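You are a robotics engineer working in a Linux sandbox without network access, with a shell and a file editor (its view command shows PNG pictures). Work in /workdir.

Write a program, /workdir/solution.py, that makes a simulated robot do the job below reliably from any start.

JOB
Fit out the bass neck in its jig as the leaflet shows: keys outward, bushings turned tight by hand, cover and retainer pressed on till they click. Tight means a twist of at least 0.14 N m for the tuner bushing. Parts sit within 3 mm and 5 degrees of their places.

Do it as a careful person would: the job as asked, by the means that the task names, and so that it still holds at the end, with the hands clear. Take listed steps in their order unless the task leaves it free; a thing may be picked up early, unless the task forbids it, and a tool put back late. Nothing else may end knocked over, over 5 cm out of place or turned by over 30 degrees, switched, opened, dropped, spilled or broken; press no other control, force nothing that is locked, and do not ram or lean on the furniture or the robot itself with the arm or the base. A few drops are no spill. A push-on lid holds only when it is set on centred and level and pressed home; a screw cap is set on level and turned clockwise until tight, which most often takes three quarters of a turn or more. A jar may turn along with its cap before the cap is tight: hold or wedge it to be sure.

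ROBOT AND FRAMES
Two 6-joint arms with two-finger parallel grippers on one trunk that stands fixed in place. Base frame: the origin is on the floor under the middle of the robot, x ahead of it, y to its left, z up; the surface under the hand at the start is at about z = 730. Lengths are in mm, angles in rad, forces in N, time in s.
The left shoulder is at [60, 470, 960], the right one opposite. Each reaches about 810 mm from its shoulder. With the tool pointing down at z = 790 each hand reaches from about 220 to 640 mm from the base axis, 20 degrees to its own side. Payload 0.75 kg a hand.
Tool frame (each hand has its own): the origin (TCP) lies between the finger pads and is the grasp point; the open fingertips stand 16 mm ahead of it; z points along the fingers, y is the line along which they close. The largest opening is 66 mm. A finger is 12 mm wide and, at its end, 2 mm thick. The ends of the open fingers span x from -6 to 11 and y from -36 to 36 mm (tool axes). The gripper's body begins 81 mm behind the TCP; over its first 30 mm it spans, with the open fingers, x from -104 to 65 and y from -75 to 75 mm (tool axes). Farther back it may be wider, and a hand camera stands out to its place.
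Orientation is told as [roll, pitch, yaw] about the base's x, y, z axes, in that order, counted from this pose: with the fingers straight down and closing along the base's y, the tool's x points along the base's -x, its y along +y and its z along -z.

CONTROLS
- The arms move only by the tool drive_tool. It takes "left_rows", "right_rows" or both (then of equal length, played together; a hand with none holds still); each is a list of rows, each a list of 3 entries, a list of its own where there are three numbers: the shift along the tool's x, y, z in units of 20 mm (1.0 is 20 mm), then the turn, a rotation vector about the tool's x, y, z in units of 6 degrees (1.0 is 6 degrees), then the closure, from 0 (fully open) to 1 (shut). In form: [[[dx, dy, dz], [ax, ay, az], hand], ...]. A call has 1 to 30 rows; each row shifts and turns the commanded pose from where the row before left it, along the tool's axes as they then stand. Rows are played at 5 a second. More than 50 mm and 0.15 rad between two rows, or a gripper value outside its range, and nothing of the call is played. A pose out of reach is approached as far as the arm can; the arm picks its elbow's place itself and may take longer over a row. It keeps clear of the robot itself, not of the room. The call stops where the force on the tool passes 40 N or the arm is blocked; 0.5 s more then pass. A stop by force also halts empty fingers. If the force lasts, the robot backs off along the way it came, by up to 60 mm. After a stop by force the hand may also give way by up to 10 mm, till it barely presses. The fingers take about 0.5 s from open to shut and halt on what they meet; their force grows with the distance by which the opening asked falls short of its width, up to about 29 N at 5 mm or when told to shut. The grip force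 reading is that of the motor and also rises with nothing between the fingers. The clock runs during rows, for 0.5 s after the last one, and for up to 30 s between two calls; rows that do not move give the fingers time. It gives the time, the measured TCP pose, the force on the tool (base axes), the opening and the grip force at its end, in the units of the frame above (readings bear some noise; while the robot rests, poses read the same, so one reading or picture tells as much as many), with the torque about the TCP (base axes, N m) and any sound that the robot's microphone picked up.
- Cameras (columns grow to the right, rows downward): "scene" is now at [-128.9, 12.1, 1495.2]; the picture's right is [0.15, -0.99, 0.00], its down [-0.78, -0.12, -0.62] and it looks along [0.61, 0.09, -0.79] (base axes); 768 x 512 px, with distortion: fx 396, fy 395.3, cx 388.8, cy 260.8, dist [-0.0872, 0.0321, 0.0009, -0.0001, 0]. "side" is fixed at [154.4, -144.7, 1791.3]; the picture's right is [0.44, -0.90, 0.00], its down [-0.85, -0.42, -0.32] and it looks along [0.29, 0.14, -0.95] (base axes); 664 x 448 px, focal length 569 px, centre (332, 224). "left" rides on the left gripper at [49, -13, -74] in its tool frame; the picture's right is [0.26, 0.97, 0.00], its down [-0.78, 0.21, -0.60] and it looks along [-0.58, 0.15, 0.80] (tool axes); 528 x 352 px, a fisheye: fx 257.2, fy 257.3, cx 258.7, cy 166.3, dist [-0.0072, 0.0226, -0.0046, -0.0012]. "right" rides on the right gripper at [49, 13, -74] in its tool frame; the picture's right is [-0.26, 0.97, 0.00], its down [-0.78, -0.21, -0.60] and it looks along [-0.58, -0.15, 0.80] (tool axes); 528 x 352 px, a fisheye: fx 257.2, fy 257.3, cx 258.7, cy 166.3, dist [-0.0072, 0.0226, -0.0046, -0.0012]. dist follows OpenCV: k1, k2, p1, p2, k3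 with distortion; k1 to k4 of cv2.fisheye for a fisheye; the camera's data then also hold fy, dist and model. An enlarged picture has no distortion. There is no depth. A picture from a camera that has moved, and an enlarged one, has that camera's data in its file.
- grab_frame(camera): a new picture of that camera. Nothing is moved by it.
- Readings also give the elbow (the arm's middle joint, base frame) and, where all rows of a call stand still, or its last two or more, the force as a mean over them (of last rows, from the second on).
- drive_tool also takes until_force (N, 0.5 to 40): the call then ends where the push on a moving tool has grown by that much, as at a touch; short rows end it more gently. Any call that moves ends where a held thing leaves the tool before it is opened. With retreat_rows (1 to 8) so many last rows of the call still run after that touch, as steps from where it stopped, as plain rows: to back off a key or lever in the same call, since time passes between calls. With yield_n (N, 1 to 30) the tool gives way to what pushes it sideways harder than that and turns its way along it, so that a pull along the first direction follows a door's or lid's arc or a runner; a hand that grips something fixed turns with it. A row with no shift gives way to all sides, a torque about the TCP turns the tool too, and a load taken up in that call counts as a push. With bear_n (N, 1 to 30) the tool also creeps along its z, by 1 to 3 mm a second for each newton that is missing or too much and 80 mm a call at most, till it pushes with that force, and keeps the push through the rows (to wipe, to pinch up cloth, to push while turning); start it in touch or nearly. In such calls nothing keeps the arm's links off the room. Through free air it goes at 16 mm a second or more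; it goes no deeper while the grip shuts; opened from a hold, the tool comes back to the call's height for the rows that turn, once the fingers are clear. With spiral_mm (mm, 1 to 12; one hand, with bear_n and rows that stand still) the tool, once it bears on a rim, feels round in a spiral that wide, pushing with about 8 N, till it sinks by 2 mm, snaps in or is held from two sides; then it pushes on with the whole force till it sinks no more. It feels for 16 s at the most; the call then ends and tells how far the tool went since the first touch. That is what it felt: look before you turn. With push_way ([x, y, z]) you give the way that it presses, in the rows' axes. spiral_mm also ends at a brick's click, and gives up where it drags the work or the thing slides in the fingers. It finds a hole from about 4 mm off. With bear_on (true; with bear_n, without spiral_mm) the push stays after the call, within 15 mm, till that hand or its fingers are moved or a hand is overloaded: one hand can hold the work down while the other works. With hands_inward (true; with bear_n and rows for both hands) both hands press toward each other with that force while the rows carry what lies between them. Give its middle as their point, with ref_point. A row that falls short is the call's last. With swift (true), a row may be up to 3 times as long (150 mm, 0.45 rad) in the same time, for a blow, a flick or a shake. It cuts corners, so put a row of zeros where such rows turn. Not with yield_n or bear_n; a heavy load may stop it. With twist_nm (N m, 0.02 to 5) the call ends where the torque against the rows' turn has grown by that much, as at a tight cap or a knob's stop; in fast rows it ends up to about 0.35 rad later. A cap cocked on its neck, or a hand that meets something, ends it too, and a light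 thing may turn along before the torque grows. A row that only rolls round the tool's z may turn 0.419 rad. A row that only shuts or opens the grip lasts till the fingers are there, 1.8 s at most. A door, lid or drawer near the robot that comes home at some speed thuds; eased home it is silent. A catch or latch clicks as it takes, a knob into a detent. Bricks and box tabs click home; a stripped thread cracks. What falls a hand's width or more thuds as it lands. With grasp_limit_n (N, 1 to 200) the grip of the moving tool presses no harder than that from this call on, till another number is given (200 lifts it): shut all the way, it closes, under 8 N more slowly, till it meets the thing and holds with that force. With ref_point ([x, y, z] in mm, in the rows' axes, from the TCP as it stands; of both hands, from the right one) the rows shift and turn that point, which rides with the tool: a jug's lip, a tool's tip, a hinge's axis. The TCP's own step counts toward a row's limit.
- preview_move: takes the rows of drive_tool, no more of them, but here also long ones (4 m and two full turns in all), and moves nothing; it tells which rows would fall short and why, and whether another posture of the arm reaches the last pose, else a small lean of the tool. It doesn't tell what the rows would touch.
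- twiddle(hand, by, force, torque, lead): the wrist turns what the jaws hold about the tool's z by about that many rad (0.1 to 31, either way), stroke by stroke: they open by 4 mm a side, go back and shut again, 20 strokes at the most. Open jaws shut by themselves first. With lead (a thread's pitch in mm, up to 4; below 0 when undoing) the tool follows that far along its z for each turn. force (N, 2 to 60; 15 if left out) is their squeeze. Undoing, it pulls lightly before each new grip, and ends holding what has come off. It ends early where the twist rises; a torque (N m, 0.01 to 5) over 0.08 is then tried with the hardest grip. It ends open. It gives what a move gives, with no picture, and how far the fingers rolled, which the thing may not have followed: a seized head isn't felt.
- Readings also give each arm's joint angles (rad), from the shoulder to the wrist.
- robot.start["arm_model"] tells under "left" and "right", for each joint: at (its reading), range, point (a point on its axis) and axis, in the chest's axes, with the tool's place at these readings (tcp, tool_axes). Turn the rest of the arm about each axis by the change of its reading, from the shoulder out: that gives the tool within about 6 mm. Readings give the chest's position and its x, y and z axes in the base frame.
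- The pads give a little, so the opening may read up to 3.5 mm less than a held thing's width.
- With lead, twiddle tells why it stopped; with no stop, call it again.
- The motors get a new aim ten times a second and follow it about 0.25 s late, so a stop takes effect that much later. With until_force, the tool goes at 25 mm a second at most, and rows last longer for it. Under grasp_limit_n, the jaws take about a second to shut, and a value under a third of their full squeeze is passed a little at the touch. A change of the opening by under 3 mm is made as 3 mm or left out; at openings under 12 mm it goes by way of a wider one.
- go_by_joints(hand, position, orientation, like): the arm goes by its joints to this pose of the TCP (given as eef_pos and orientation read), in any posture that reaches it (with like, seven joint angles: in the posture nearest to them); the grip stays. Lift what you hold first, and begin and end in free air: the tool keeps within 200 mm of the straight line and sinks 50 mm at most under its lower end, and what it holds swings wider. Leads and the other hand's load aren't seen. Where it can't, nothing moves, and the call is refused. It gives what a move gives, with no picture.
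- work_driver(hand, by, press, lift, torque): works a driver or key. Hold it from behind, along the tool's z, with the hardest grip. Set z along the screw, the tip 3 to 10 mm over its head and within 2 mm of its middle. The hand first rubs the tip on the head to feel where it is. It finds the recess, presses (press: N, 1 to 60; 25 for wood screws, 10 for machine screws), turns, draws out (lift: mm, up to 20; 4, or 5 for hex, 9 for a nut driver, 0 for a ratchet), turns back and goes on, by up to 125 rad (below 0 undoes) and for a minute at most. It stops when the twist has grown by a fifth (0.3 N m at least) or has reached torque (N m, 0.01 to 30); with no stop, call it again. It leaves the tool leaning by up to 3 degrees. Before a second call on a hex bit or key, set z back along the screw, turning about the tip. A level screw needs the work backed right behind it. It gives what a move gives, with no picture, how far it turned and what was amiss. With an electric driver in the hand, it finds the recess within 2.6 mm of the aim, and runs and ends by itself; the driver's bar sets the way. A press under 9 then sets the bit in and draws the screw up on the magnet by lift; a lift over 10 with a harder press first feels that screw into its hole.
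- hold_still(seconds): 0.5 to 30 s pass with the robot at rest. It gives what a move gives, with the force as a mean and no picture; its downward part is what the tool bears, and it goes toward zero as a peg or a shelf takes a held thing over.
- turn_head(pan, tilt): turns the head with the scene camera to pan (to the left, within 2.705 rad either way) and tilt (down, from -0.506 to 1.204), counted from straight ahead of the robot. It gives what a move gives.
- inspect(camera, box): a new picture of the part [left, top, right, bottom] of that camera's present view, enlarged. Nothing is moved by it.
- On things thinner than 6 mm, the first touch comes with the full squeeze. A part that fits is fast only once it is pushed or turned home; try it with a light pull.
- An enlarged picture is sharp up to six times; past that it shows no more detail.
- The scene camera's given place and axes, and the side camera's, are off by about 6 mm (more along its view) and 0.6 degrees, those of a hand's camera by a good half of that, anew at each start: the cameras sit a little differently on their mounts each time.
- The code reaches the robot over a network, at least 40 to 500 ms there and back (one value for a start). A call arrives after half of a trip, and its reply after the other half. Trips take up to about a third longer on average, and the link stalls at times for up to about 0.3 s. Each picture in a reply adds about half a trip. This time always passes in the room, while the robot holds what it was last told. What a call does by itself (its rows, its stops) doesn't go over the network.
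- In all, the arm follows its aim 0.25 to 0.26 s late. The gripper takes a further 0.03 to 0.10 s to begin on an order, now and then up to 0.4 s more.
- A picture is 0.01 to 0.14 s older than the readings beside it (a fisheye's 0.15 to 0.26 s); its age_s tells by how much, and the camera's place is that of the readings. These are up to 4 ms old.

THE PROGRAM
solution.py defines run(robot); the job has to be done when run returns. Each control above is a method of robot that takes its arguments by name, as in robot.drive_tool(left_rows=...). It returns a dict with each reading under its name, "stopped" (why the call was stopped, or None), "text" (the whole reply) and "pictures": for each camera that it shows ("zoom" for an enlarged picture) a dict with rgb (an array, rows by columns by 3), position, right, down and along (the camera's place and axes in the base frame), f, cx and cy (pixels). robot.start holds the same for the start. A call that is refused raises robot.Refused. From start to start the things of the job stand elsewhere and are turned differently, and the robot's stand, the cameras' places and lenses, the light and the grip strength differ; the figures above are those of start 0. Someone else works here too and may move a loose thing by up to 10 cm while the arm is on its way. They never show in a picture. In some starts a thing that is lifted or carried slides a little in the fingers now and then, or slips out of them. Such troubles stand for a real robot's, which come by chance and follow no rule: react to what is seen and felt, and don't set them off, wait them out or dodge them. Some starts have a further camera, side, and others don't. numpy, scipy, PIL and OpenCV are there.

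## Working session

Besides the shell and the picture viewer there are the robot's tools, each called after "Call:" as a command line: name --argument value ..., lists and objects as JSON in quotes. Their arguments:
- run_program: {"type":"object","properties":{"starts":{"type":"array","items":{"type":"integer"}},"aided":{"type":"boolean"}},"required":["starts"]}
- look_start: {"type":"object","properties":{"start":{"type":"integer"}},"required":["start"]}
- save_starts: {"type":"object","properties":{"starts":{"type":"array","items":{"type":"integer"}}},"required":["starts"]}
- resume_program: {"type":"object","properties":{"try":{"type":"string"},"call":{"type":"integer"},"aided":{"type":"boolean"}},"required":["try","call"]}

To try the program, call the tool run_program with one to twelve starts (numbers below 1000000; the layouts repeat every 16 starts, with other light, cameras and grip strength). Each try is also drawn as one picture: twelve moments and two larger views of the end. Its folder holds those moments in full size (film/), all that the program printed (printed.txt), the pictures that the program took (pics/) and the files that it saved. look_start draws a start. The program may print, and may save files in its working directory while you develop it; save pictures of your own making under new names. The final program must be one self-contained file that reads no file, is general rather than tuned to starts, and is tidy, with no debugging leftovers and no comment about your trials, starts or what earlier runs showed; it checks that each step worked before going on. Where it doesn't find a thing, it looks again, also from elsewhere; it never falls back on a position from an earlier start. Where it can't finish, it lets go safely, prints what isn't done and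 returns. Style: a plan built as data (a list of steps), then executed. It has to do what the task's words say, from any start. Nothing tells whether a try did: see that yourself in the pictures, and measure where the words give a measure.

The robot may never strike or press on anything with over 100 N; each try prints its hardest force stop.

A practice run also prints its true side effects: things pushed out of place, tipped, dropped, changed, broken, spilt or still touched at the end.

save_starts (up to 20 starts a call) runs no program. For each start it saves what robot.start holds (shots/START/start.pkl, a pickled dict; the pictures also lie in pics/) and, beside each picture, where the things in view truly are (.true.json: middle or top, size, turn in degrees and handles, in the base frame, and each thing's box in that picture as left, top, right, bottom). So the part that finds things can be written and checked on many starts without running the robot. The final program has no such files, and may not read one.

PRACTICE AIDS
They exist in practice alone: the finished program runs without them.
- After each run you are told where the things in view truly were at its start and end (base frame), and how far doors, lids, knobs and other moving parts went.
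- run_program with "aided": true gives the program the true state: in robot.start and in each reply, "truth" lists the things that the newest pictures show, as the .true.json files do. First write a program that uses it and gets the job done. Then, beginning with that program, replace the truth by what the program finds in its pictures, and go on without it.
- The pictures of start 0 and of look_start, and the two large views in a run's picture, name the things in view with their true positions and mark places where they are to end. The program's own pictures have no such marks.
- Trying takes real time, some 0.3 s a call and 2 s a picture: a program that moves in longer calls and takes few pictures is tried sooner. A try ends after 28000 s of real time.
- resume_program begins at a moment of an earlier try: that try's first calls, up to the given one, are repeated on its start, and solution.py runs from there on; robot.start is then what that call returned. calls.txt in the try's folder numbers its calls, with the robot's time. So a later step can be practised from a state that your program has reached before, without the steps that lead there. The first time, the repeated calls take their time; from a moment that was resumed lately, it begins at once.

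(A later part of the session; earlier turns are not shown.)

```bash
cd /workdir && cat src/l_spanner.py src/m_job.py src/n_run.py
```

```text
# ------------------------------------------------------------------- bushings

HEX_WIDTH, SIXTH = 18.9, np.pi / 3
HEX_TIPS, CLEAR_WIDTH, TIGHT = FACE_Z + WASHER_Z + 1.9, 34.0, 0.25


class Spanner:
    """A hand that works on the bushing on one post, swinging about the post's axis between two headings."""

    def __init__(self, cell, arm, goal):
        self.cell, self.arm, self.post = cell, arm, goal[:2, 3]
        yaws, options = np.arange(-180, 360, 10) * DEG, []
        for self.tilt in np.array([0, *range(10, 46, 5)]) * DEG:
            tools = np.array([self.tool(yaw) for yaw in yaws])
            costs = arm.strain(tools) + (self.tilt / (40 * DEG)) ** 2
            for k in np.flatnonzero(np.isfinite(costs[:36])):
                if cell.room(shifted(tools[k], 25 * Z), CLEAR_WIDTH, cap=4.0) < 3:
                    costs[k::36] = np.inf
            for steps, extra in ((18, 0), (12, 0.15), (6, 0.7)) if self.tilt == 0 else ((12, 0.45), (6, 0.7)):
                means = np.lib.stride_tricks.sliding_window_view(costs, steps + 1).mean(1)
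                options.append((means.min() + extra, self.tilt, *yaws[means.argmin() + np.array([0, steps])]))
        cost, self.tilt, self.end, self.start = min(options)
        if cost == np.inf:
            raise Trouble("a post is out of reach")

    def tool(self, yaw, height=HEX_TIPS, behind=None):
        """The fingers' lowest corners are at this height, and so far behind the post.
        Upright, the hand turns by its wrist alone."""
        if behind is None:
            behind = 5.2 * (1 - (self.tilt / (42 * DEG)) ** 2) if self.tilt else 8.9
        return tool_at(np.r_[self.post, height] - behind * rz(yaw) @ X, yaw, self.tilt) @ at(-8.9, 0, -TIP[2])

    def come_over(self, T, width):
        self.arm.closure = 1 - width / OPENING
        self.cell.travel(self.arm, shifted(T, 28 * Z))

    def jiggle(self, yaw):
        """Push the washer under a loose bushing to and fro, so that the bushing's tube can drop through it."""
        arm = self.arm
        arm.phase += 2.4
        middle = (self.start + self.end) / 2 + 0.4 * (self.start - self.end) * np.sin(arm.phase)
        T = self.tool(middle + wrap(yaw - middle, SIXTH), FACE_Z, 2.7 if self.tilt else 5.2)
        self.come_over(T, CLEAR_WIDTH)
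        arm.settle(shifted(T, 5 * Z), 1.0, 3)
        arm.follow(arm.line(shifted(T, -0.5 * Z), 3), pushing(2))
        arm.grip(24.5)
        ahead = np.cross(T[:3, 1], Z)
        stops = [4.5 * (-1) ** k * T[:3, 1] + np.sin(arm.phase + k) * ahead for k in range(7)] + [np.zeros(3)]
        arm.follow([arm.joints(shifted(T, stop)) for stop in np.repeat(stops, 3, 0)], pushing(2))
        arm.grip(CLEAR_WIDTH)
        arm.move(shifted(T, 32 * Z), 9)

    def twist(self):
        """The torque that the wrist feels against a clockwise turn."""
        return -self.arm.moment @ tool_reading(self.arm.reply, self.arm.hand)[:3, 2]

    def get_round(self, T, slack):
        """See to it that the open fingers stand at T beside the bushing, at most so much lower."""
        for _ in range(12):
            miss = gap(T, self.arm.tool)
            if length(miss[:2]) < 2.5 and -slack < miss[2] < 1.8:
                return
            self.arm.settle(T, 0.0, 1)
        raise Trouble("the fingers do not get round a bushing")

    def heading(self):
        """Where the hand is in its swing."""
        return self.end + wrap(yaw_of(self.arm.tool @ pose(DOWN)) - self.end - 1.5) + 1.5

    def swing(self, yaw, **options):
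        """Grip the bushing where the hand stands and turn it to a heading, bearing down to keep the tuner in its pocket."""
        arm, T, angle = self.arm, self.arm.tool, yaw - self.heading()
        T = at(*-self.post, 0) @ shifted(T, T[:3, 1] * (T[:2, 1] @ (self.post - T[:2, 3])))
        turns = np.linspace(0, angle, int(abs(angle) / 0.14) + 2)[1:]
        return arm.follow([arm.joints(at(*self.post, 0, turn) @ T) for turn in turns], pushing(3.5), 0, **options)

    def tighten(self, yaw, height):
        """Run the bushing down from this height stroke by stroke, and go on in small steps once it resists."""
        arm, turns, snug = self.arm, 0.0, False
        yaw = self.start - (self.start - yaw) % SIXTH
        self.come_over(self.tool(yaw), CLEAR_WIDTH)
        trim = arm.trim
        for stroke in range(60):
            rise, twists = 0.6 * np.clip(height - turns - 1.3, 0, 3), []
            if stroke:
                back = [arm.joints(self.tool(yaw, HEX_TIPS + rise))
                        for yaw in np.linspace(self.end, self.start, int((self.start - self.end) / 0.14) + 2)[1:]]
                arm.follow(back, width=CLEAR_WIDTH)
                arm.trim, yaw = trim + 0.4 * np.clip(back[-1] - arm.q, -0.008, 0.008), self.start
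            self.get_round(self.tool(yaw, HEX_TIPS + rise), 1.2 + rise)
            first, trim = yaw, arm.trim.copy()
            if not snug:
                snug = self.swing(self.end, twist_nm=0.13)
                yaw = self.heading() if snug else self.end
            while snug and yaw > self.end + DEG:
                arm.trim, yaw = trim.copy(), max(yaw - 4 * DEG, self.end)
                self.swing(yaw)
                twists.append(self.twist())
                if len(twists) > 1 and min(twists[-2:]) > TIGHT + 0.1 * np.sin(self.tilt) and self.on_flats():
                    arm.grip(CLEAR_WIDTH)
                    return arm.move(shifted(arm.tool, 30 * Z), 9)
            snug = snug and (len(twists) < 8 or max(twists[-4:]) > 0.13)
            arm.trim, turns = trim.copy(), turns + (first - yaw) / (2 * np.pi) * self.on_flats()
            if turns > 7:
                break
        raise Trouble("a bushing does not get tight")

    def on_flats(self):
        return abs(self.arm.width + 1 - HEX_WIDTH) < 1.2
# -------------------------------------------------------------------- the job

POCKETS = [at(JIG_X + x, y, POCKET_Z, 0 if x > 0 else np.pi) for x, y in HOLES]
NECK_HOME, HEADSTOCK = at(JIG_X, 0, NECK_Z), np.array([0, -255.0, 0])
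ASSEMBLY = joined([(SHAPES["neck"], NECK_HOME)] + [(SHAPES["tuner"], T) for T in POCKETS])
SIDINGS = [(x, y, 0) for y in range(-365, -466, -20) for x in range(10, 231, 22)] + [(228, -120, 0), (228, -70, 0)]


def covered(points):
    """Whether any of these points lies under or close beside the neck and its tuners once they are in the jig."""
    return min(ASSEMBLY.clearance(ring(points[:, :2], z), 20.0).min() for z in (21.0, 35.0)) < 8


class Fitter(Hands):
    """The steps of the leaflet. Each raises Trouble unless it is seen to have worked."""

    def __init__(self, robot):
        super().__init__(robot)
        self.threaded, self.clicks_due = None, {}

    def recover(self, lost):
        """Let go with both hands, and look anew for a part that is lost or was held."""
        for arm in self.arms.values():
            lost = arm.held or lost
            if not arm.parked:
                with contextlib.suppress(Trouble, self.robot.Refused):
                    self.let_go(arm)
        self.allow_drift(1.2)
        if lost:
            self.threaded = None
            with contextlib.suppress(Trouble, self.robot.Refused):
                self.refind(lost)

    def accept(self, arm, part, goal, shift, tilt=90):
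        """Count a part as fitted once it is seen at its goal."""
        self.see(arm, part, spread(3, 3, 8, 8))
        miss = gap(goal, part.T)
        if length(miss[:3]) > shift or length(miss[3:5]) > tilt * DEG:
            raise Trouble(f"the {part.kind} does not sit right")
        part.fitted = True

    def vacant(self, kind, goals):
        taken = [part.T[:2, 3] for part in self.parts(kind, True)]
        return [T for T in goals if all(length(T[:2, 3] - place) > 20 for place in taken)]

    def clear_jig(self):
        """Move aside the parts that the keys or the neck would cover."""
        for _ in range(8):
            part = next((thing for thing in self.things if thing.kind in LOOSE and thing.kind != "tuner" and not thing.fitted
                         and covered(apply(thing.T, thing.shape.corners))), None)
            if part is None:
                return
            if not part.sure:
                self.examine(part.kind, part.centre * (1, 1, 0))
                continue
            spots = [T for T in self.roomy(SIDINGS, part) if not covered(ring(circle(30, *T[:2, 3]), 0))]
            arm, _, goal = self.bring(part.kind, [T @ rest for T in spots[:4] for rest in KINDS[part.kind].rests[:12]])
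            self.set_down(arm, goal)
        raise Trouble("the jig is not clear")

    def fit_tuner(self):
        arm, part, goal = self.bring("tuner", self.vacant("tuner", POCKETS))
        self.seat(arm, goal, PLATE_Z - POCKET_Z, 2.3)
        arm.follow(arm.line(self.holding_at(arm, goal), 2), pushing(3))
        self.release(arm, goal, spread(0.5, 1.5, 3, 1.5))
        self.accept(arm, part, goal, 1.5, 3.5)

    def fit_neck(self):
        """One hand holds the neck where it balances; the other's camera watches the holes meet the posts."""
        arm, neck, goal = self.bring("neck", [NECK_HOME])
        head, rim = apply(goal, HEADSTOCK), POCKET_Z + POST_TOP - NECK_Z
        watcher, T = self.vantage(head + 50 * Z, 70, 0, -15, [other for other in self.arms.values() if other is not arm], 45)
        watcher.closure, watcher.parked = 0.0, False
        self.cross(watcher, T)
        self.bearings(watcher, head, 300, neck)

        def watch():
            self.check_hold(arm, apply(neck.T, HEADSTOCK + HEAD_Z * Z), watcher, 300)
            return apply(neck.T, HEADSTOCK) - head

        arm.move(self.holding_at(arm, pose(goal[:3, :3], neck.T[:3, 3] * (1, 1, 0)), NECK_Z + rim + 19), 8)
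        self.check_hold(arm, size=340)
        arm.follow(arm.paced([arm.q, *arm.line(self.holding_at(arm, goal, rim + 19), 30)], 12))
        watch()
        for attempt in range(6):
            arm.settle(self.holding_at(arm, goal, rim + 11), 1.2, 3, apply(self.belief[neck], HEADSTOCK))
            if length(watch()[:2]) < 2.0:
                arm.move(self.holding_at(arm, goal, rim - 12), 5)
                height = watch()[2]
                if height < rim - 2.5:
                    break
                arm.move(shifted(arm.tool, 22 * Z), 6)
        else:
            raise Trouble("the neck does not go over the posts")
        for attempt in range(8):
            if height > 5 and attempt < 3:
                arm.follow(arm.line(self.holding_at(arm, goal, 1), 4), pushing(2 * attempt))
            else:
                arm.stir(self.holding_at(arm, goal), 1.2 + 0.3 * attempt, pushing(4))
            height = watch()[2]
            if height < 1.2:
                break
        self.release(arm, goal, about(head, goal, (0.7, 0.7, 2, 0.3, 0.5, 0.1)))
        self.bearings(arm, neck.centre, 340)
        for swing in (-70, 70, 0):
            self.visit(head + HEAD_Z * Z, 70, swing, 0, arms=[watcher], size=300)
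        if max(length(apply(neck.T, end) - apply(goal, end)) / most for end, most in ((HEADSTOCK, 1.6), (290 * Y, 3.0))) > 1:
            raise Trouble("the neck does not sit right")
        neck.fitted = True

    def posts(self, kind, height, turns):
        """The poses at this height on the posts that have no part of this kind yet."""
        return self.vacant(kind, [at(*tuner.T[:2, 3], height, turn) for tuner in self.parts("tuner", True) for turn in turns])

    def slide_on(self, arm, goal, height):
        """Put the held part over its post and down to so high above the goal, as far as the fingers allow."""
        part = arm.held
        self.seat(arm, goal, POCKET_Z + POST_TOP - goal[2, 3], 3.0, 2.5)
        height = max(height, self.free_rise(arm, goal))
        for attempt in range(5):
            arm.move(self.holding_at(arm, goal, max(height, part.T[2, 3] - goal[2, 3] - 12) - 0.7), 3)
            above = part.T[2, 3] - goal[2, 3]
            if above < height + 2 + 0.5 * attempt:
                return
            if arm.force[2] > 3:
                arm.stir(self.holding_at(arm, goal, above - 2), 1.5, pushing(1))
        raise Trouble(f"the {part.kind} sticks on its post")

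    def fit_washer(self):
        arm, part, goal = self.bring("washer", self.posts("washer", FACE_Z, [0]))
        self.slide_on(arm, goal, 0.0)
        self.release(arm, goal, spread(1.0, 0.5, 1, 1))
        self.accept(arm, part, goal, 2.8)

    def height_of(self, arm, part, goal):
        """How far a bushing is seen to stand above its goal."""
        part.put(pose(rz(yaw_of(part.T)), goal[:3, 3] + 5 * Z), spread(0.4, 4, 1, 15))
        self.see(arm, part)
        return part.T[2, 3] - goal[2, 3]

    def fit_bushing(self):
        """Put a bushing on a post, unless one is loose there already, and turn it tight."""
        if self.threaded is None:
            arm, part, goal = self.bring("bushing", self.posts("bushing", FACE_Z + WASHER_Z - TUBE_Z, TURNS[:4]))
            self.slide_on(arm, goal, TUBE_Z + 0.5)
            self.release(arm, shifted(goal, 7.5 * Z), spread(0.4, 3, 1, 10))
            self.threaded = arm, part, goal
        arm, part, goal = self.threaded
        spanner = Spanner(self, arm, goal)
        for attempt in itertools.count():
            height = self.height_of(arm, part, goal)
            if height < 6.5:
                break
            if attempt == 8:
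                raise Trouble("a bushing does not pass its washer")
            spanner.jiggle(yaw_of(part.T))
        spanner.tighten(yaw_of(part.T), height)
        if self.height_of(arm, part, goal) > 1.8:
            raise Trouble("a bushing is not down on its washer")
        part.fitted, self.threaded = True, None

    def insert(self, kind, homes, rim, sink):
        """Put a part into its hole in the neck, whose rim it meets so high above its home."""
        arm, part, goal = self.bring(kind, [self.neck.T @ T for T in homes])
        self.seat(arm, goal, rim, sink)
        arm.follow(arm.line(self.holding_at(arm, goal, self.free_rise(arm, goal)), 2), pushing(3))
        self.release(arm, goal, spread(0.4, 1.5, 2, 1))
        return arm, part, goal

    def fit_nut(self):
        homes = [at(0, NUT_Y, SLOT_Z, turn) for turn in (0, np.pi)]
        self.accept(*self.insert("nut", homes, BOARD_Z - SLOT_Z, 3.5), 2.0, 4.5)

    def click_in(self, kind, home, rim):
        clicks = self.clicks_due.setdefault(kind, self.clicks + 1)
        arm, part, goal = self.insert(kind, [home], rim, 3.0)
        self.see(arm, part, spread(3, 3, 8, 8))
        if length(gap(goal, part.T)[:3] * (1, 1, 0.4)) > 2:
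            raise Trouble(f"the {kind} is not in its hole")
        arm = self.press(part, clicks)
        if self.clicks < clicks:
            raise Trouble(f"the {kind} does not click")
        part.put(goal, spread(0.4, 1, 1, 1))
        self.accept(arm, part, goal, 2.5)

    def fit_cover(self):
        self.click_in("cover", at(0, COVER_Y, HEAD_Z - TAB_Z), TAB_Z)

    def fit_retainer(self):
        self.click_in("retainer", at(*RETAINER_XY, HEAD_Z - PIN_Z), PIN_Z)
# ------------------------------------------------------------------- the plan

PLAN = ([("find the jig, the neck and the parts", Fitter.survey), ("clear the jig", Fitter.clear_jig)]
        + [(f"set tuner {k} in its pocket, key outward", Fitter.fit_tuner) for k in range(1, 6)]
        + [("lay the neck over the posts", Fitter.fit_neck)]
        + [(f"put washer {k} on its post", Fitter.fit_washer) for k in range(1, 6)]
        + [(f"turn bushing {k} tight", Fitter.fit_bushing) for k in range(1, 6)]
        + [("set the nut in its slot", Fitter.fit_nut),
           ("press the cover on", Fitter.fit_cover),
           ("press the retainer on", Fitter.fit_retainer)])
ATTEMPTS = 5


def carry_out(fitter, name, step):
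    """Try a step till it has worked, letting go after each failure."""
    for _ in range(ATTEMPTS):
        fitter.allow_drift(0.3)
        try:
            step(fitter)
            return True
        except (Trouble, fitter.robot.Refused) as trouble:
            print(f"Could not {name}: {trouble}.")
            fitter.recover(getattr(trouble, "lost", None))
    return False


def run(robot):
    fitter = Fitter(robot)
    undone = list(itertools.dropwhile(lambda step: carry_out(fitter, *step), PLAN))
    with contextlib.suppress(Trouble, robot.Refused):
        fitter.park_both()
    print("Not done: " + "; ".join(name for name, _ in undone) + "." if undone else "The neck is fitted out.")
```

```bash
cd /workdir && cat src/a_geom.py src/b_shape.py src/c_view.py src/d_kin.py
```

```text
import contextlib
import functools
import itertools
import re

import cv2
import numpy as np
from scipy.spatial.transform import Rotation

# ------------------------------------------------------------------ geometry

DEG = np.pi / 180
X, Y, Z = np.eye(3)


def rot(vector):
    return cv2.Rodrigues(np.array(vector, float))[0]


def rotvec(R):
    return Rotation.from_matrix(R).as_rotvec()


def rx(a):
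    c, s = np.cos(a), np.sin(a)
    return np.array([[1, 0, 0], [0, c, -s], [0, s, c]])


def ry(a):
    c, s = np.cos(a), np.sin(a)
    return np.array([[c, 0, s], [0, 1, 0], [-s, 0, c]])


def rz(a):
    c, s = np.cos(a), np.sin(a)
    return np.array([[c, -s, 0], [s, c, 0], [0, 0, 1]])


def pose(R=None, p=(0, 0, 0)):
    T = np.eye(4)
    if R is not None:
        T[:3, :3] = R
    T[:3, 3] = p
    return T


def at(x, y, z, yaw=0.0):
    return pose(rz(yaw), (x, y, z))


def inv(T):
    return pose(T[:3, :3].T, -T[:3, :3].T @ T[:3, 3])


def apply(T, points):
    return np.asarray(points, float) @ T[:3, :3].T + T[:3, 3]


def nudged(T, twist):
    """T shifted by twist[:3] and turned about its own origin by twist[3:], in outer axes."""
    return pose(rot(twist[3:]) @ T[:3, :3], T[:3, 3] + twist[:3])


def shifted(T, shift):
    return pose(T[:3, :3], T[:3, 3] + shift)


def gap(A, B):
    """The twist for which nudged(A, twist) is B."""
    return np.r_[B[:3, 3] - A[:3, 3], rotvec(B[:3, :3] @ A[:3, :3].T)]


def unit(v):
    return v / (np.linalg.norm(v, axis=-1, keepdims=True) + 1e-12)


def length(v):
    return float(np.linalg.norm(v))


def wrap(a, period=2 * np.pi):
    return (a + period / 2) % period - period / 2


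def yaw_of(T):
    return np.arctan2(T[1, 0] - T[0, 1], T[0, 0] + T[1, 1])


def angle_between(a, b):
    return float(np.arccos(np.clip(unit(a) @ unit(b), -1, 1)))


def skew(v):
    return np.array([[0, -v[2], v[1]], [v[2], 0, -v[0]], [-v[1], v[0], 0]])


def spread(xy, z, tilt, yaw):
    """Covariance of a pose from its standard deviations (mm, degrees)."""
    return np.diag(np.array([xy, xy, z, tilt * DEG, tilt * DEG, yaw * DEG]) ** 2)


def carry(source, target):
    """The matrix that tells a twist about the point source as one about the point target."""
    A = np.eye(6)
    A[:3, 3:] = -skew(np.asarray(target) - source)
    return A


def about(point, T, deviations):
    """The covariance of a pose T whose deviations (mm, degrees) are told about another point."""
    A = carry(point, T[:3, 3])
    return A @ np.diag(np.array(deviations) * (1, 1, 1, DEG, DEG, DEG)) ** 2 @ A.T


def both(R):
    """The matrix that turns both halves of a twist."""
    return np.kron(np.eye(2), R)


def between(A, B, share):
    return nudged(A, share * gap(A, B))
# -------------------------------------------------------------------- shapes


def circle(radius, x=0.0, y=0.0, n=24):
    a = (np.arange(n) + 0.5) * 2 * np.pi / n
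    return np.c_[x + radius * np.cos(a), y + radius * np.sin(a)]


def rounded(corners, radius):
    """An anticlockwise convex outline with its corners rounded off."""
    corners, out = np.asarray(corners, float), []
    for before, here, after in zip(np.roll(corners, 1, 0), corners, np.roll(corners, -1, 0)):
        u, v = unit(here - before), unit(after - here)
        turn = np.arctan2(u[0] * v[1] - u[1] * v[0], u @ v)
        centre = here + unit(v - u) * radius / np.cos(turn / 2)
        a = np.arctan2(-u[0], u[1]) + np.linspace(0, turn, 5)
        out.extend(centre + radius * np.c_[np.cos(a), np.sin(a)])
    return np.array(out)


def rectangle(x0, x1, y0, y1, radius=0.0):
    corners = np.array([[x0, y0], [x1, y0], [x1, y1], [x0, y1]], float)
    return rounded(corners, radius) if radius else corners


def ring(outline, z):
    return np.c_[outline, np.broadcast_to(z, len(outline))]


class Shape:
    """A rigid thing as convex solids, with points along the edges that a camera can see."""

    def __init__(self, step):
        self.step = step
        self.solids = []
        self.rows = []

    def line(self, a, b, face, other_face, smooth=False, weight=1.0, bright=0):
        """An edge between two faces; seen from face, it is brighter on its left (1) or right (-1)."""
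        a, b = np.asarray(a, float), np.asarray(b, float)
        size = length(b - a)
        n = max(1, int(round(size / self.step)))
        for k in range(n):
            self.rows.append(np.r_[a + (b - a) * (k + 0.5) / n, (b - a) / size, face, other_face,
                                   smooth, weight * size / n, bright])
        return self

    def mark(self, outline, z, weight=1.0, bright=0, face=Z):
        """The rim of a hole or an inlay in a level face."""
        points = ring(outline, z)
        for a, b in zip(points, np.roll(points, -1, 0)):
            self.line(a, b, face, face, weight=weight, bright=bright * face[2])
        return self

    def loft(self, lower, upper, weights=(1.0, 1.0, 1.0), bright=0):
        """A solid between two rings; weights tell how well its foot, sides and top rim show."""
        after, above = np.roll(lower, -1, 0), np.roll(upper, -1, 0)
        sides = unit(np.cross(above - lower, upper - after))
        top = unit(np.cross(upper, above).sum(0))
        foot = -unit(np.cross(lower, after).sum(0))
        normals = np.vstack([sides, foot, top])
        corners = np.vstack([lower, upper])
        self.solids.append((normals, (corners @ normals.T).max(0), corners))
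        for k, side in enumerate(sides):
            if weights[0]:
                self.line(lower[k], after[k], foot, side, weight=weights[0])
            if weights[1]:
                self.line(lower[k], upper[k], sides[k - 1], side, sides[k - 1] @ side > 0.8, weights[1])
            if weights[2]:
                self.line(upper[k], above[k], top, side, weight=weights[2], bright=bright)
        return self

    def prism(self, outline, z0, z1, weights=(1.0, 1.0, 1.0), bright=0):
        return self.loft(ring(outline, z0), ring(outline, z1), weights, bright)

    def distance(self, points):
        """About how far each point is outside the shape."""
        return np.min([(points @ normals.T - offsets).max(1) for normals, offsets, _ in self.solids], 0)

    def clearance(self, points, cap):
        """The same, but no more than cap, which is quicker."""
        near = ((self.boxes[:, 0] < points.max(0) + cap) & (self.boxes[:, 1] > points.min(0) - cap)).all(1)
        least = np.full(len(points), float(cap))
        for k in np.flatnonzero(near):
            least = np.minimum(least, (self.solids[k][0] @ points.T - self.solids[k][1][:, None]).max(0))
        return least

    def inside(self, points, margin=0.0):
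        return self.distance(points) < margin

    def done(self):
        """Pack the edge points, leaving out seams between solids that join flush."""
        rows = np.array(self.rows).reshape(-1, 15)
        P, A, B = rows[:, 0:3], rows[:, 6:9], rows[:, 9:12]
        seam = self.inside(P, -0.1)
        for one, two in ((A, B), (B, A)):
            beyond = P + 0.3 * unit(two - one * (one * two).sum(1, keepdims=True))
            flush = self.inside(beyond - 0.15 * one) & ~self.inside(beyond + 0.15 * one)
            seam |= flush & ((one * two).sum(1) < 0.8)
        self.rows = rows[~seam]
        self.corners = np.vstack([solid[2] for solid in self.solids] + [P])
        self.boxes = np.array([(c.min(0), c.max(0)) for _, _, c in self.solids])
        self.middle = (self.corners.min(0) + self.corners.max(0)) / 2
        self.radius = np.linalg.norm(self.corners - self.middle, axis=1).max()
        self.balls = [(c.mean(0), np.linalg.norm(c - c.mean(0), axis=1).max()) for _, _, c in self.solids]
        return self

    def hides(self, points, eye, margin=-0.15):
        """Which points lie behind this shape as seen from eye (all in its own frame)."""
        hidden = np.zeros(len(points), bool)
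        rays = eye - points
        squares = (rays * rays).sum(1)
        for (normals, offsets, _), (centre, radius) in zip(self.solids, self.balls):
            along = np.clip(((centre - points) * rays).sum(1) / squares, 0, 1)
            miss = points + along[:, None] * rays - centre
            near = np.flatnonzero(~hidden & ((miss * miss).sum(1) < (radius + margin + 1) ** 2))
            if len(near):
                room = offsets + margin - points[near] @ normals.T
                rate = rays[near] @ normals.T + 1e-9
                enter = np.where(rate < 0, room / rate, 0).max(1)
                leave = np.where(rate > 0, room / rate, 1).min(1)
                hidden[near] = np.maximum(enter, 0) < np.minimum(leave, 1)
        return hidden

    def showing(self, eye):
        """The edge points that face eye and that the shape itself does not hide."""
        rows = self.rows
        rays = eye - rows[:, 0:3]
        one, two = (rays * rows[:, 6:9]).sum(1) > 0, (rays * rows[:, 9:12]).sum(1) > 0
        rows = rows[np.where(rows[:, 12] > 0, one != two, one | two)]
        return rows[~self.hides(rows[:, 0:3], eye)]


def joined(members):
    """Shapes at given poses as one."""
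    whole = Shape(members[0][0].step)
    for shape, T in members:
        R, rows = T[:3, :3], shape.rows
        whole.solids += [(normals @ R.T, offsets + normals @ R.T @ T[:3, 3], apply(T, corners))
                         for normals, offsets, corners in shape.solids]
        whole.rows += list(np.c_[apply(T, rows[:, :3]), rows[:, 3:12] @ np.kron(np.eye(3), R.T), rows[:, 12:]])
    return whole.done()
# ------------------------------------------------------------------ pictures


class View:
    """A picture with its camera; T is the camera's pose (right, down, along)."""

    def __init__(self, picture):
        u, _, v = np.linalg.svd(np.array([picture["right"], picture["down"], picture["along"]]).T)
        self.T = pose(u @ v, picture["position"])
        self.f = np.array([picture["f"], picture.get("fy", picture["f"])])
        self.c = np.array([picture["cx"], picture["cy"]]) - 0.5
        self.model = picture.get("model")
        self.k = picture.get("dist")
        self.rgb = np.asarray(picture["rgb"])
        self.size = np.array(self.rgb.shape[1::-1])
        self.image = cv2.GaussianBlur(self.rgb.astype(np.float32), (0, 0), 0.7)
        self.blind = np.zeros(self.rgb.shape[:2], np.uint8)
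        self.gate = np.ones(self.rgb.shape[:2], np.float32)

    @property
    def eye(self):
        return self.T[:3, 3]

    def pixels(self, local):
        k = self.k
        if self.model == "fisheye":
            r = np.hypot(local[..., 0], local[..., 1]) + 1e-9
            t = np.minimum(np.arctan2(r, local[..., 2]), 1.5)
            s = t * t
            scale = t * (1 + s * (k[0] + s * (k[1] + s * (k[2] + s * k[3])))) / r
            return local[..., :2] * scale[..., None] * self.f + self.c
        u = local[..., :2] / np.maximum(local[..., 2:], 1e-3)
        if self.model == "radial":
            x, y = u[..., 0], u[..., 1]
            s = x * x + y * y
            scale = 1 + s * (k[0] + s * (k[1] + s * k[4]))
            u = np.stack([x * scale + 2 * k[2] * x * y + k[3] * (s + 2 * x * x),
                          y * scale + k[2] * (s + 2 * y * y) + 2 * k[3] * x * y], -1)
        return u * self.f + self.c

    def project(self, points):
        return self.pixels((np.asarray(points, float) - self.eye) @ self.T[:3, :3])

    def within(self, uv, border=3):
        """Which pixels lie in the picture and outside its blind parts."""
        ok = ((uv > border) & (uv < self.size - 1 - border)).all(-1)
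        whole = np.where(ok[..., None], uv + 0.5, 0).astype(int)
        return ok & (self.blind[whole[..., 1], whole[..., 0]] == 0)

    def sample(self, uv, image=None):
        uv = np.asarray(uv, np.float32)
        flat = uv.reshape(-1, uv.shape[-2] if uv.ndim > 2 else 1, 2)
        image = self.image if image is None else image
        parts = [cv2.remap(image, flat[k:k + 30000], None, cv2.INTER_LINEAR, borderMode=cv2.BORDER_REPLICATE)
                 for k in range(0, len(flat), 30000)]
        return np.concatenate(parts).reshape(uv.shape[:-1] + image.shape[2:])

    def blank(self, corners):
        """Make the picture blind where it shows the convex body with these corners."""
        local = apply(inv(self.T), corners)
        local[:, 2] = np.maximum(local[:, 2], 5)
        outline = cv2.convexHull(np.clip(self.pixels(local), -3000, 3000).astype(np.int32))
        cv2.fillConvexPoly(self.blind, outline, 1)
        cv2.polylines(self.blind, [outline], True, 1, 6)

    def edges(self, uv, normals, bright, reach, keep=4):
        """Offsets and strengths (0 to 1) of the best edges that cross each search line."""
        steps = np.arange(-reach - 2, reach + 3.0)
        line = uv[:, None] + steps[:, None] * normals[:, None]
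        aside = 1.2 * normals[:, None, ::-1] * (1, -1)
        one, two = self.sample(line + aside), self.sample(line - aside)
        colour = (one + two + self.sample(line)) / 3
        across = np.linalg.norm(colour[:, 2:] - colour[:, :-2], axis=2) / 2
        along = np.linalg.norm(one - two, axis=2)[:, 1:-1] / 2.4
        a, b, c = across[:, :-2], across[:, 1:-1], across[:, 2:]
        contrast = b / (2.0 + 0.04 * colour[:, 2:-2].mean(2))
        strength = contrast ** 2 / (1 + contrast ** 2) / (1 + (along[:, 1:-1] / (0.4 * b + 0.3)) ** 4)
        strength *= ((b >= a) & (b > c) & self.within(line[:, 2:-2], 1)) * self.sample(line[:, 2:-2], self.gate)
        strength *= (colour[:, 3:-1] - colour[:, 1:-3]).sum(2) * bright[:, None] >= 0
        offsets = steps[2:-2] + 0.5 * (a - c) / np.minimum(a - 2 * b + c, -1e-6)
        best = np.argsort(-strength, 1)[:, :keep]
        strength = np.take_along_axis(strength, best, 1)
        return np.where(strength > 0, np.take_along_axis(offsets, best, 1), 0), strength


class Trace:
    """The edge points of a shape at a pose that one view shows."""

    def __init__(self, view, shape, T, others=(), most=500):
        rows = shape.showing(apply(inv(T), view.eye))
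        rows = rows[view.within(view.project(apply(T, rows[:, :3])))]
        for other, place in others:
            back = inv(place)
            rows = rows[~other.hides(apply(back @ T, rows[:, :3]), apply(back, view.eye))]
        stride = len(rows) // most + 1
        rows = rows[::stride]
        self.view, self.points, self.bright = view, rows[:, :3], rows[:, 14]
        world = apply(T, self.points)
        self.uv = view.project(world)
        tangents = view.project(world + rows[:, 3:6] @ T[:3, :3].T * 0.1) - self.uv
        self.normals = unit(tangents)[:, ::-1] * (1, -1)
        self.span = np.linalg.norm(tangents, axis=1) * 10 * rows[:, 13] * stride
        slopes = np.stack([((view.project(world + 0.1 * e) - self.uv) * self.normals).sum(1) * 10
                           for e in np.eye(3)], 1)
        self.scale = np.linalg.norm(slopes, axis=1)
        self.jacobian = np.c_[slopes, np.cross(world - T[:3, 3], slopes)]
        self.offsets = self.strength = np.zeros((0, 1))

    def search(self, reach):
        if len(self.uv):
            self.offsets, self.strength = self.view.edges(self.uv, self.normals, self.bright, int(reach))
        return self

    def moved(self, T):
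        return ((self.view.project(apply(T, self.points)) - self.uv) * self.normals).sum(1)

    def pull(self, moved, blur):
        """For each point: how far its edge lies, and how sure that match is."""
        misses = self.offsets - moved[:, None]
        weights = self.strength * np.exp(-0.5 * (misses / blur[:, None]) ** 2)
        total = weights.sum(1)
        return (weights * misses).sum(1) / (total + 1e-9), total / (total + 0.15)

    def support(self):
        """Per point, how well an edge of the picture backs it up (0 to 1)."""
        self.search(3)
        slack = np.hypot(0.9, 0.25 * self.scale)
        return (self.strength * np.exp(-0.5 * (self.offsets / slack[:, None]) ** 2)).max(1)


class Fit:
    """A pose, what the edges alone tell about it, the share of them found and their length."""

    def __init__(self, T, information, score, span):
        self.T, self.information, self.score, self.span = T, information, score, span


def rate(view, shape, T, others=()):
    trace = Trace(view, shape, T, others)
    span = trace.span.sum()
    return (trace.support() @ trace.span / span if span else 0.0), span


def refine(view, shape, T, prior, cov, others=(), blurs=(4.0, 2.0, 1.0), noise=0.12):
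    """Draw a shape from the pose T onto the picture's edges; prior and cov tell what is expected."""
    firmness, information = np.linalg.inv(cov), np.zeros((6, 6))
    for blur in blurs:
        trace = Trace(view, shape, T, others).search(2.5 * blur + 2)
        for _ in range(4 if len(trace.uv) else 0):
            miss, sure = trace.pull(trace.moved(T), np.hypot(blur, 0.2 * trace.scale))
            weight = sure * trace.span / 12 / (0.15 * blur ** 2 + (noise * trace.scale) ** 2)
            information = trace.jacobian.T @ (trace.jacobian * weight[:, None])
            drive = firmness @ gap(T, prior) + trace.jacobian.T @ (weight * miss)
            T = nudged(T, 1.3 * np.linalg.solve(firmness + information, drive))
    return Fit(T, information, *rate(view, shape, T, others))


def match(view, shape, prior, cov, others=(), tries=24):
    """The best fit near the expected pose, from as many first guesses as its doubt calls for."""
    trace = Trace(view, shape, prior, others)
    if trace.span.sum() < 30:
        return Fit(prior, np.zeros((6, 6)), 0.0, 0.0)
    doubt = np.sqrt(np.average(((trace.jacobian @ cov) * trace.jacobian).sum(1), weights=trace.span))
    blurs = [b for b in (12.0, 8.0, 5.0, 3.0) if b < 1.5 * doubt][-4:] + [2.0, 1.0]
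    guesses = np.random.default_rng(0).multivariate_normal(np.zeros(6), cov, int(np.clip(doubt - 2, 0, tries)))
    fits = [refine(view, shape, nudged(prior, guess), prior, 3 * cov, others, blurs)
            for guess in [np.zeros(6), *guesses]]
    firmness = np.linalg.inv(cov)
    return max(fits, key=lambda fit: fit.score * min(1.0, 1.3 * fit.span / trace.span.sum())
               - 0.002 * gap(prior, fit.T) @ firmness @ gap(prior, fit.T))
# ---------------------------------------------------------------- kinematics

SIDE = {"left": -1, "right": 1}
DOWN = np.diag([-1.0, 1.0, -1.0])
UPPER_ARM, FOREARM, HAND = np.array([59.55, 0, 300.0]), 300.0, 199.7
JOINT_LOW = np.array([-2.9, -1.65, 0.2, -2.9, 0.25, -2.85])
JOINT_HIGH = np.array([2.9, 1.208, 2.95, 2.9, 2.05, 2.85])
HAND_POINTS = np.array([[0, 0, -HAND], [-34, 48, -75], [-34, -48, -75], [25, 0, -70], [0, 0, 0]])
COLUMN_RADII, STAND_FRONT, STAND_TOP = np.array([92.0, 115, 115, 133, 90]), 206.0, 858.0


def shoulder(hand):
    return np.array([60.0, -470.0 * SIDE[hand], 960.0])


def chain(hand, q):
    """The tool's pose at these joint angles, with each joint's axis and a point on it."""
    s, base = SIDE[hand], shoulder(hand)
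    R0 = rz(s * q[0])
    R1 = R0 @ ry(q[1])
    R2 = R1 @ ry(q[2])
    R3 = R2 @ rz(s * q[3])
    R5 = R3 @ ry(q[4]) @ rz(s * q[5])
    elbow = base + R1 @ UPPER_ARM
    wrist = elbow + R2[:, 2] * FOREARM
    axes = np.array([s * Z, R0[:, 1], R0[:, 1], s * R2[:, 2], R3[:, 1], s * R5[:, 2]])
    return pose(R5, wrist + R5[:, 2] * HAND), axes, np.array([base, base, elbow, wrist, wrist, wrist])


def joints_for(hand, T):
    """The joint angles for tool poses, elbow up, and how far each wrist is from the shoulder."""
    s, R = SIDE[hand], T[..., :3, :3]
    w = T[..., :3, 3] - R[..., 2] * HAND - shoulder(hand)
    turn, out = np.arctan2(w[..., 1], w[..., 0]), np.hypot(w[..., 0], w[..., 1])
    stretch, upper, crook = np.hypot(out, w[..., 2]), length(UPPER_ARM), np.arctan2(UPPER_ARM[0], UPPER_ARM[2])
    bend = np.arccos(np.clip((stretch ** 2 - upper ** 2 - FOREARM ** 2) / (2 * upper * FOREARM), -1, 1))
    slope = np.arctan2(out, w[..., 2]) + np.arctan2(upper * np.sin(bend), FOREARM + upper * np.cos(bend))
    c, d, e, f = (v[..., None] for v in (np.cos(turn), np.sin(turn), np.cos(slope), np.sin(slope)))
    radial, second = c * R[..., 0, :] + d * R[..., 1, :], c * R[..., 1, :] - d * R[..., 0, :]
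    first, third = e * radial - f * R[..., 2, :], f * radial + e * R[..., 2, :]
    return np.stack([s * turn, slope - bend - crook, bend + crook, s * np.arctan2(second[..., 2], first[..., 2]),
                     np.arccos(np.clip(third[..., 2], -1, 1)), s * np.arctan2(third[..., 1], -third[..., 0])], -1), stretch


def elbow_room(hand, T):
    """How far a hand at these poses keeps from its shoulder's column and from the robot's stand."""
    points = np.swapaxes(T[..., :3, :3] @ HAND_POINTS.T, -1, -2) + T[..., None, :3, 3]
    column = np.linalg.norm((points - shoulder(hand))[..., :2], axis=-1) - COLUMN_RADII
    return np.minimum(column, np.maximum(points[..., 0] - STAND_FRONT, points[..., 2] - STAND_TOP)).min(-1)


def jacobian(hand, q, point):
    _, axes, origins = chain(hand, q)
    return np.vstack([np.cross(axes, point - origins).T, axes.T])


def mount(hand):
    """The hand camera's nominal pose in the tool frame."""
    s = SIDE[hand]
    along = unit(np.array([-0.5767, -0.154 * s, 0.8023]))
    right = unit(np.cross(Z, along) * -1)
    return pose(np.c_[right, np.cross(along, right), along], (49, 13 * s, -74))


def tool_reading(reply, hand):
    roll, pitch, yaw = reply[hand + "_orientation"]
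    return pose(rz(yaw) @ ry(pitch) @ rx(roll) @ DOWN, reply[hand + "_eef_pos"])


def tool_at(point, yaw=0.0, tilt=0.0):
    """The fingers point down, tipped by tilt toward the heading yaw."""
    return pose(rz(yaw) @ ry(-tilt) @ DOWN, point)
```

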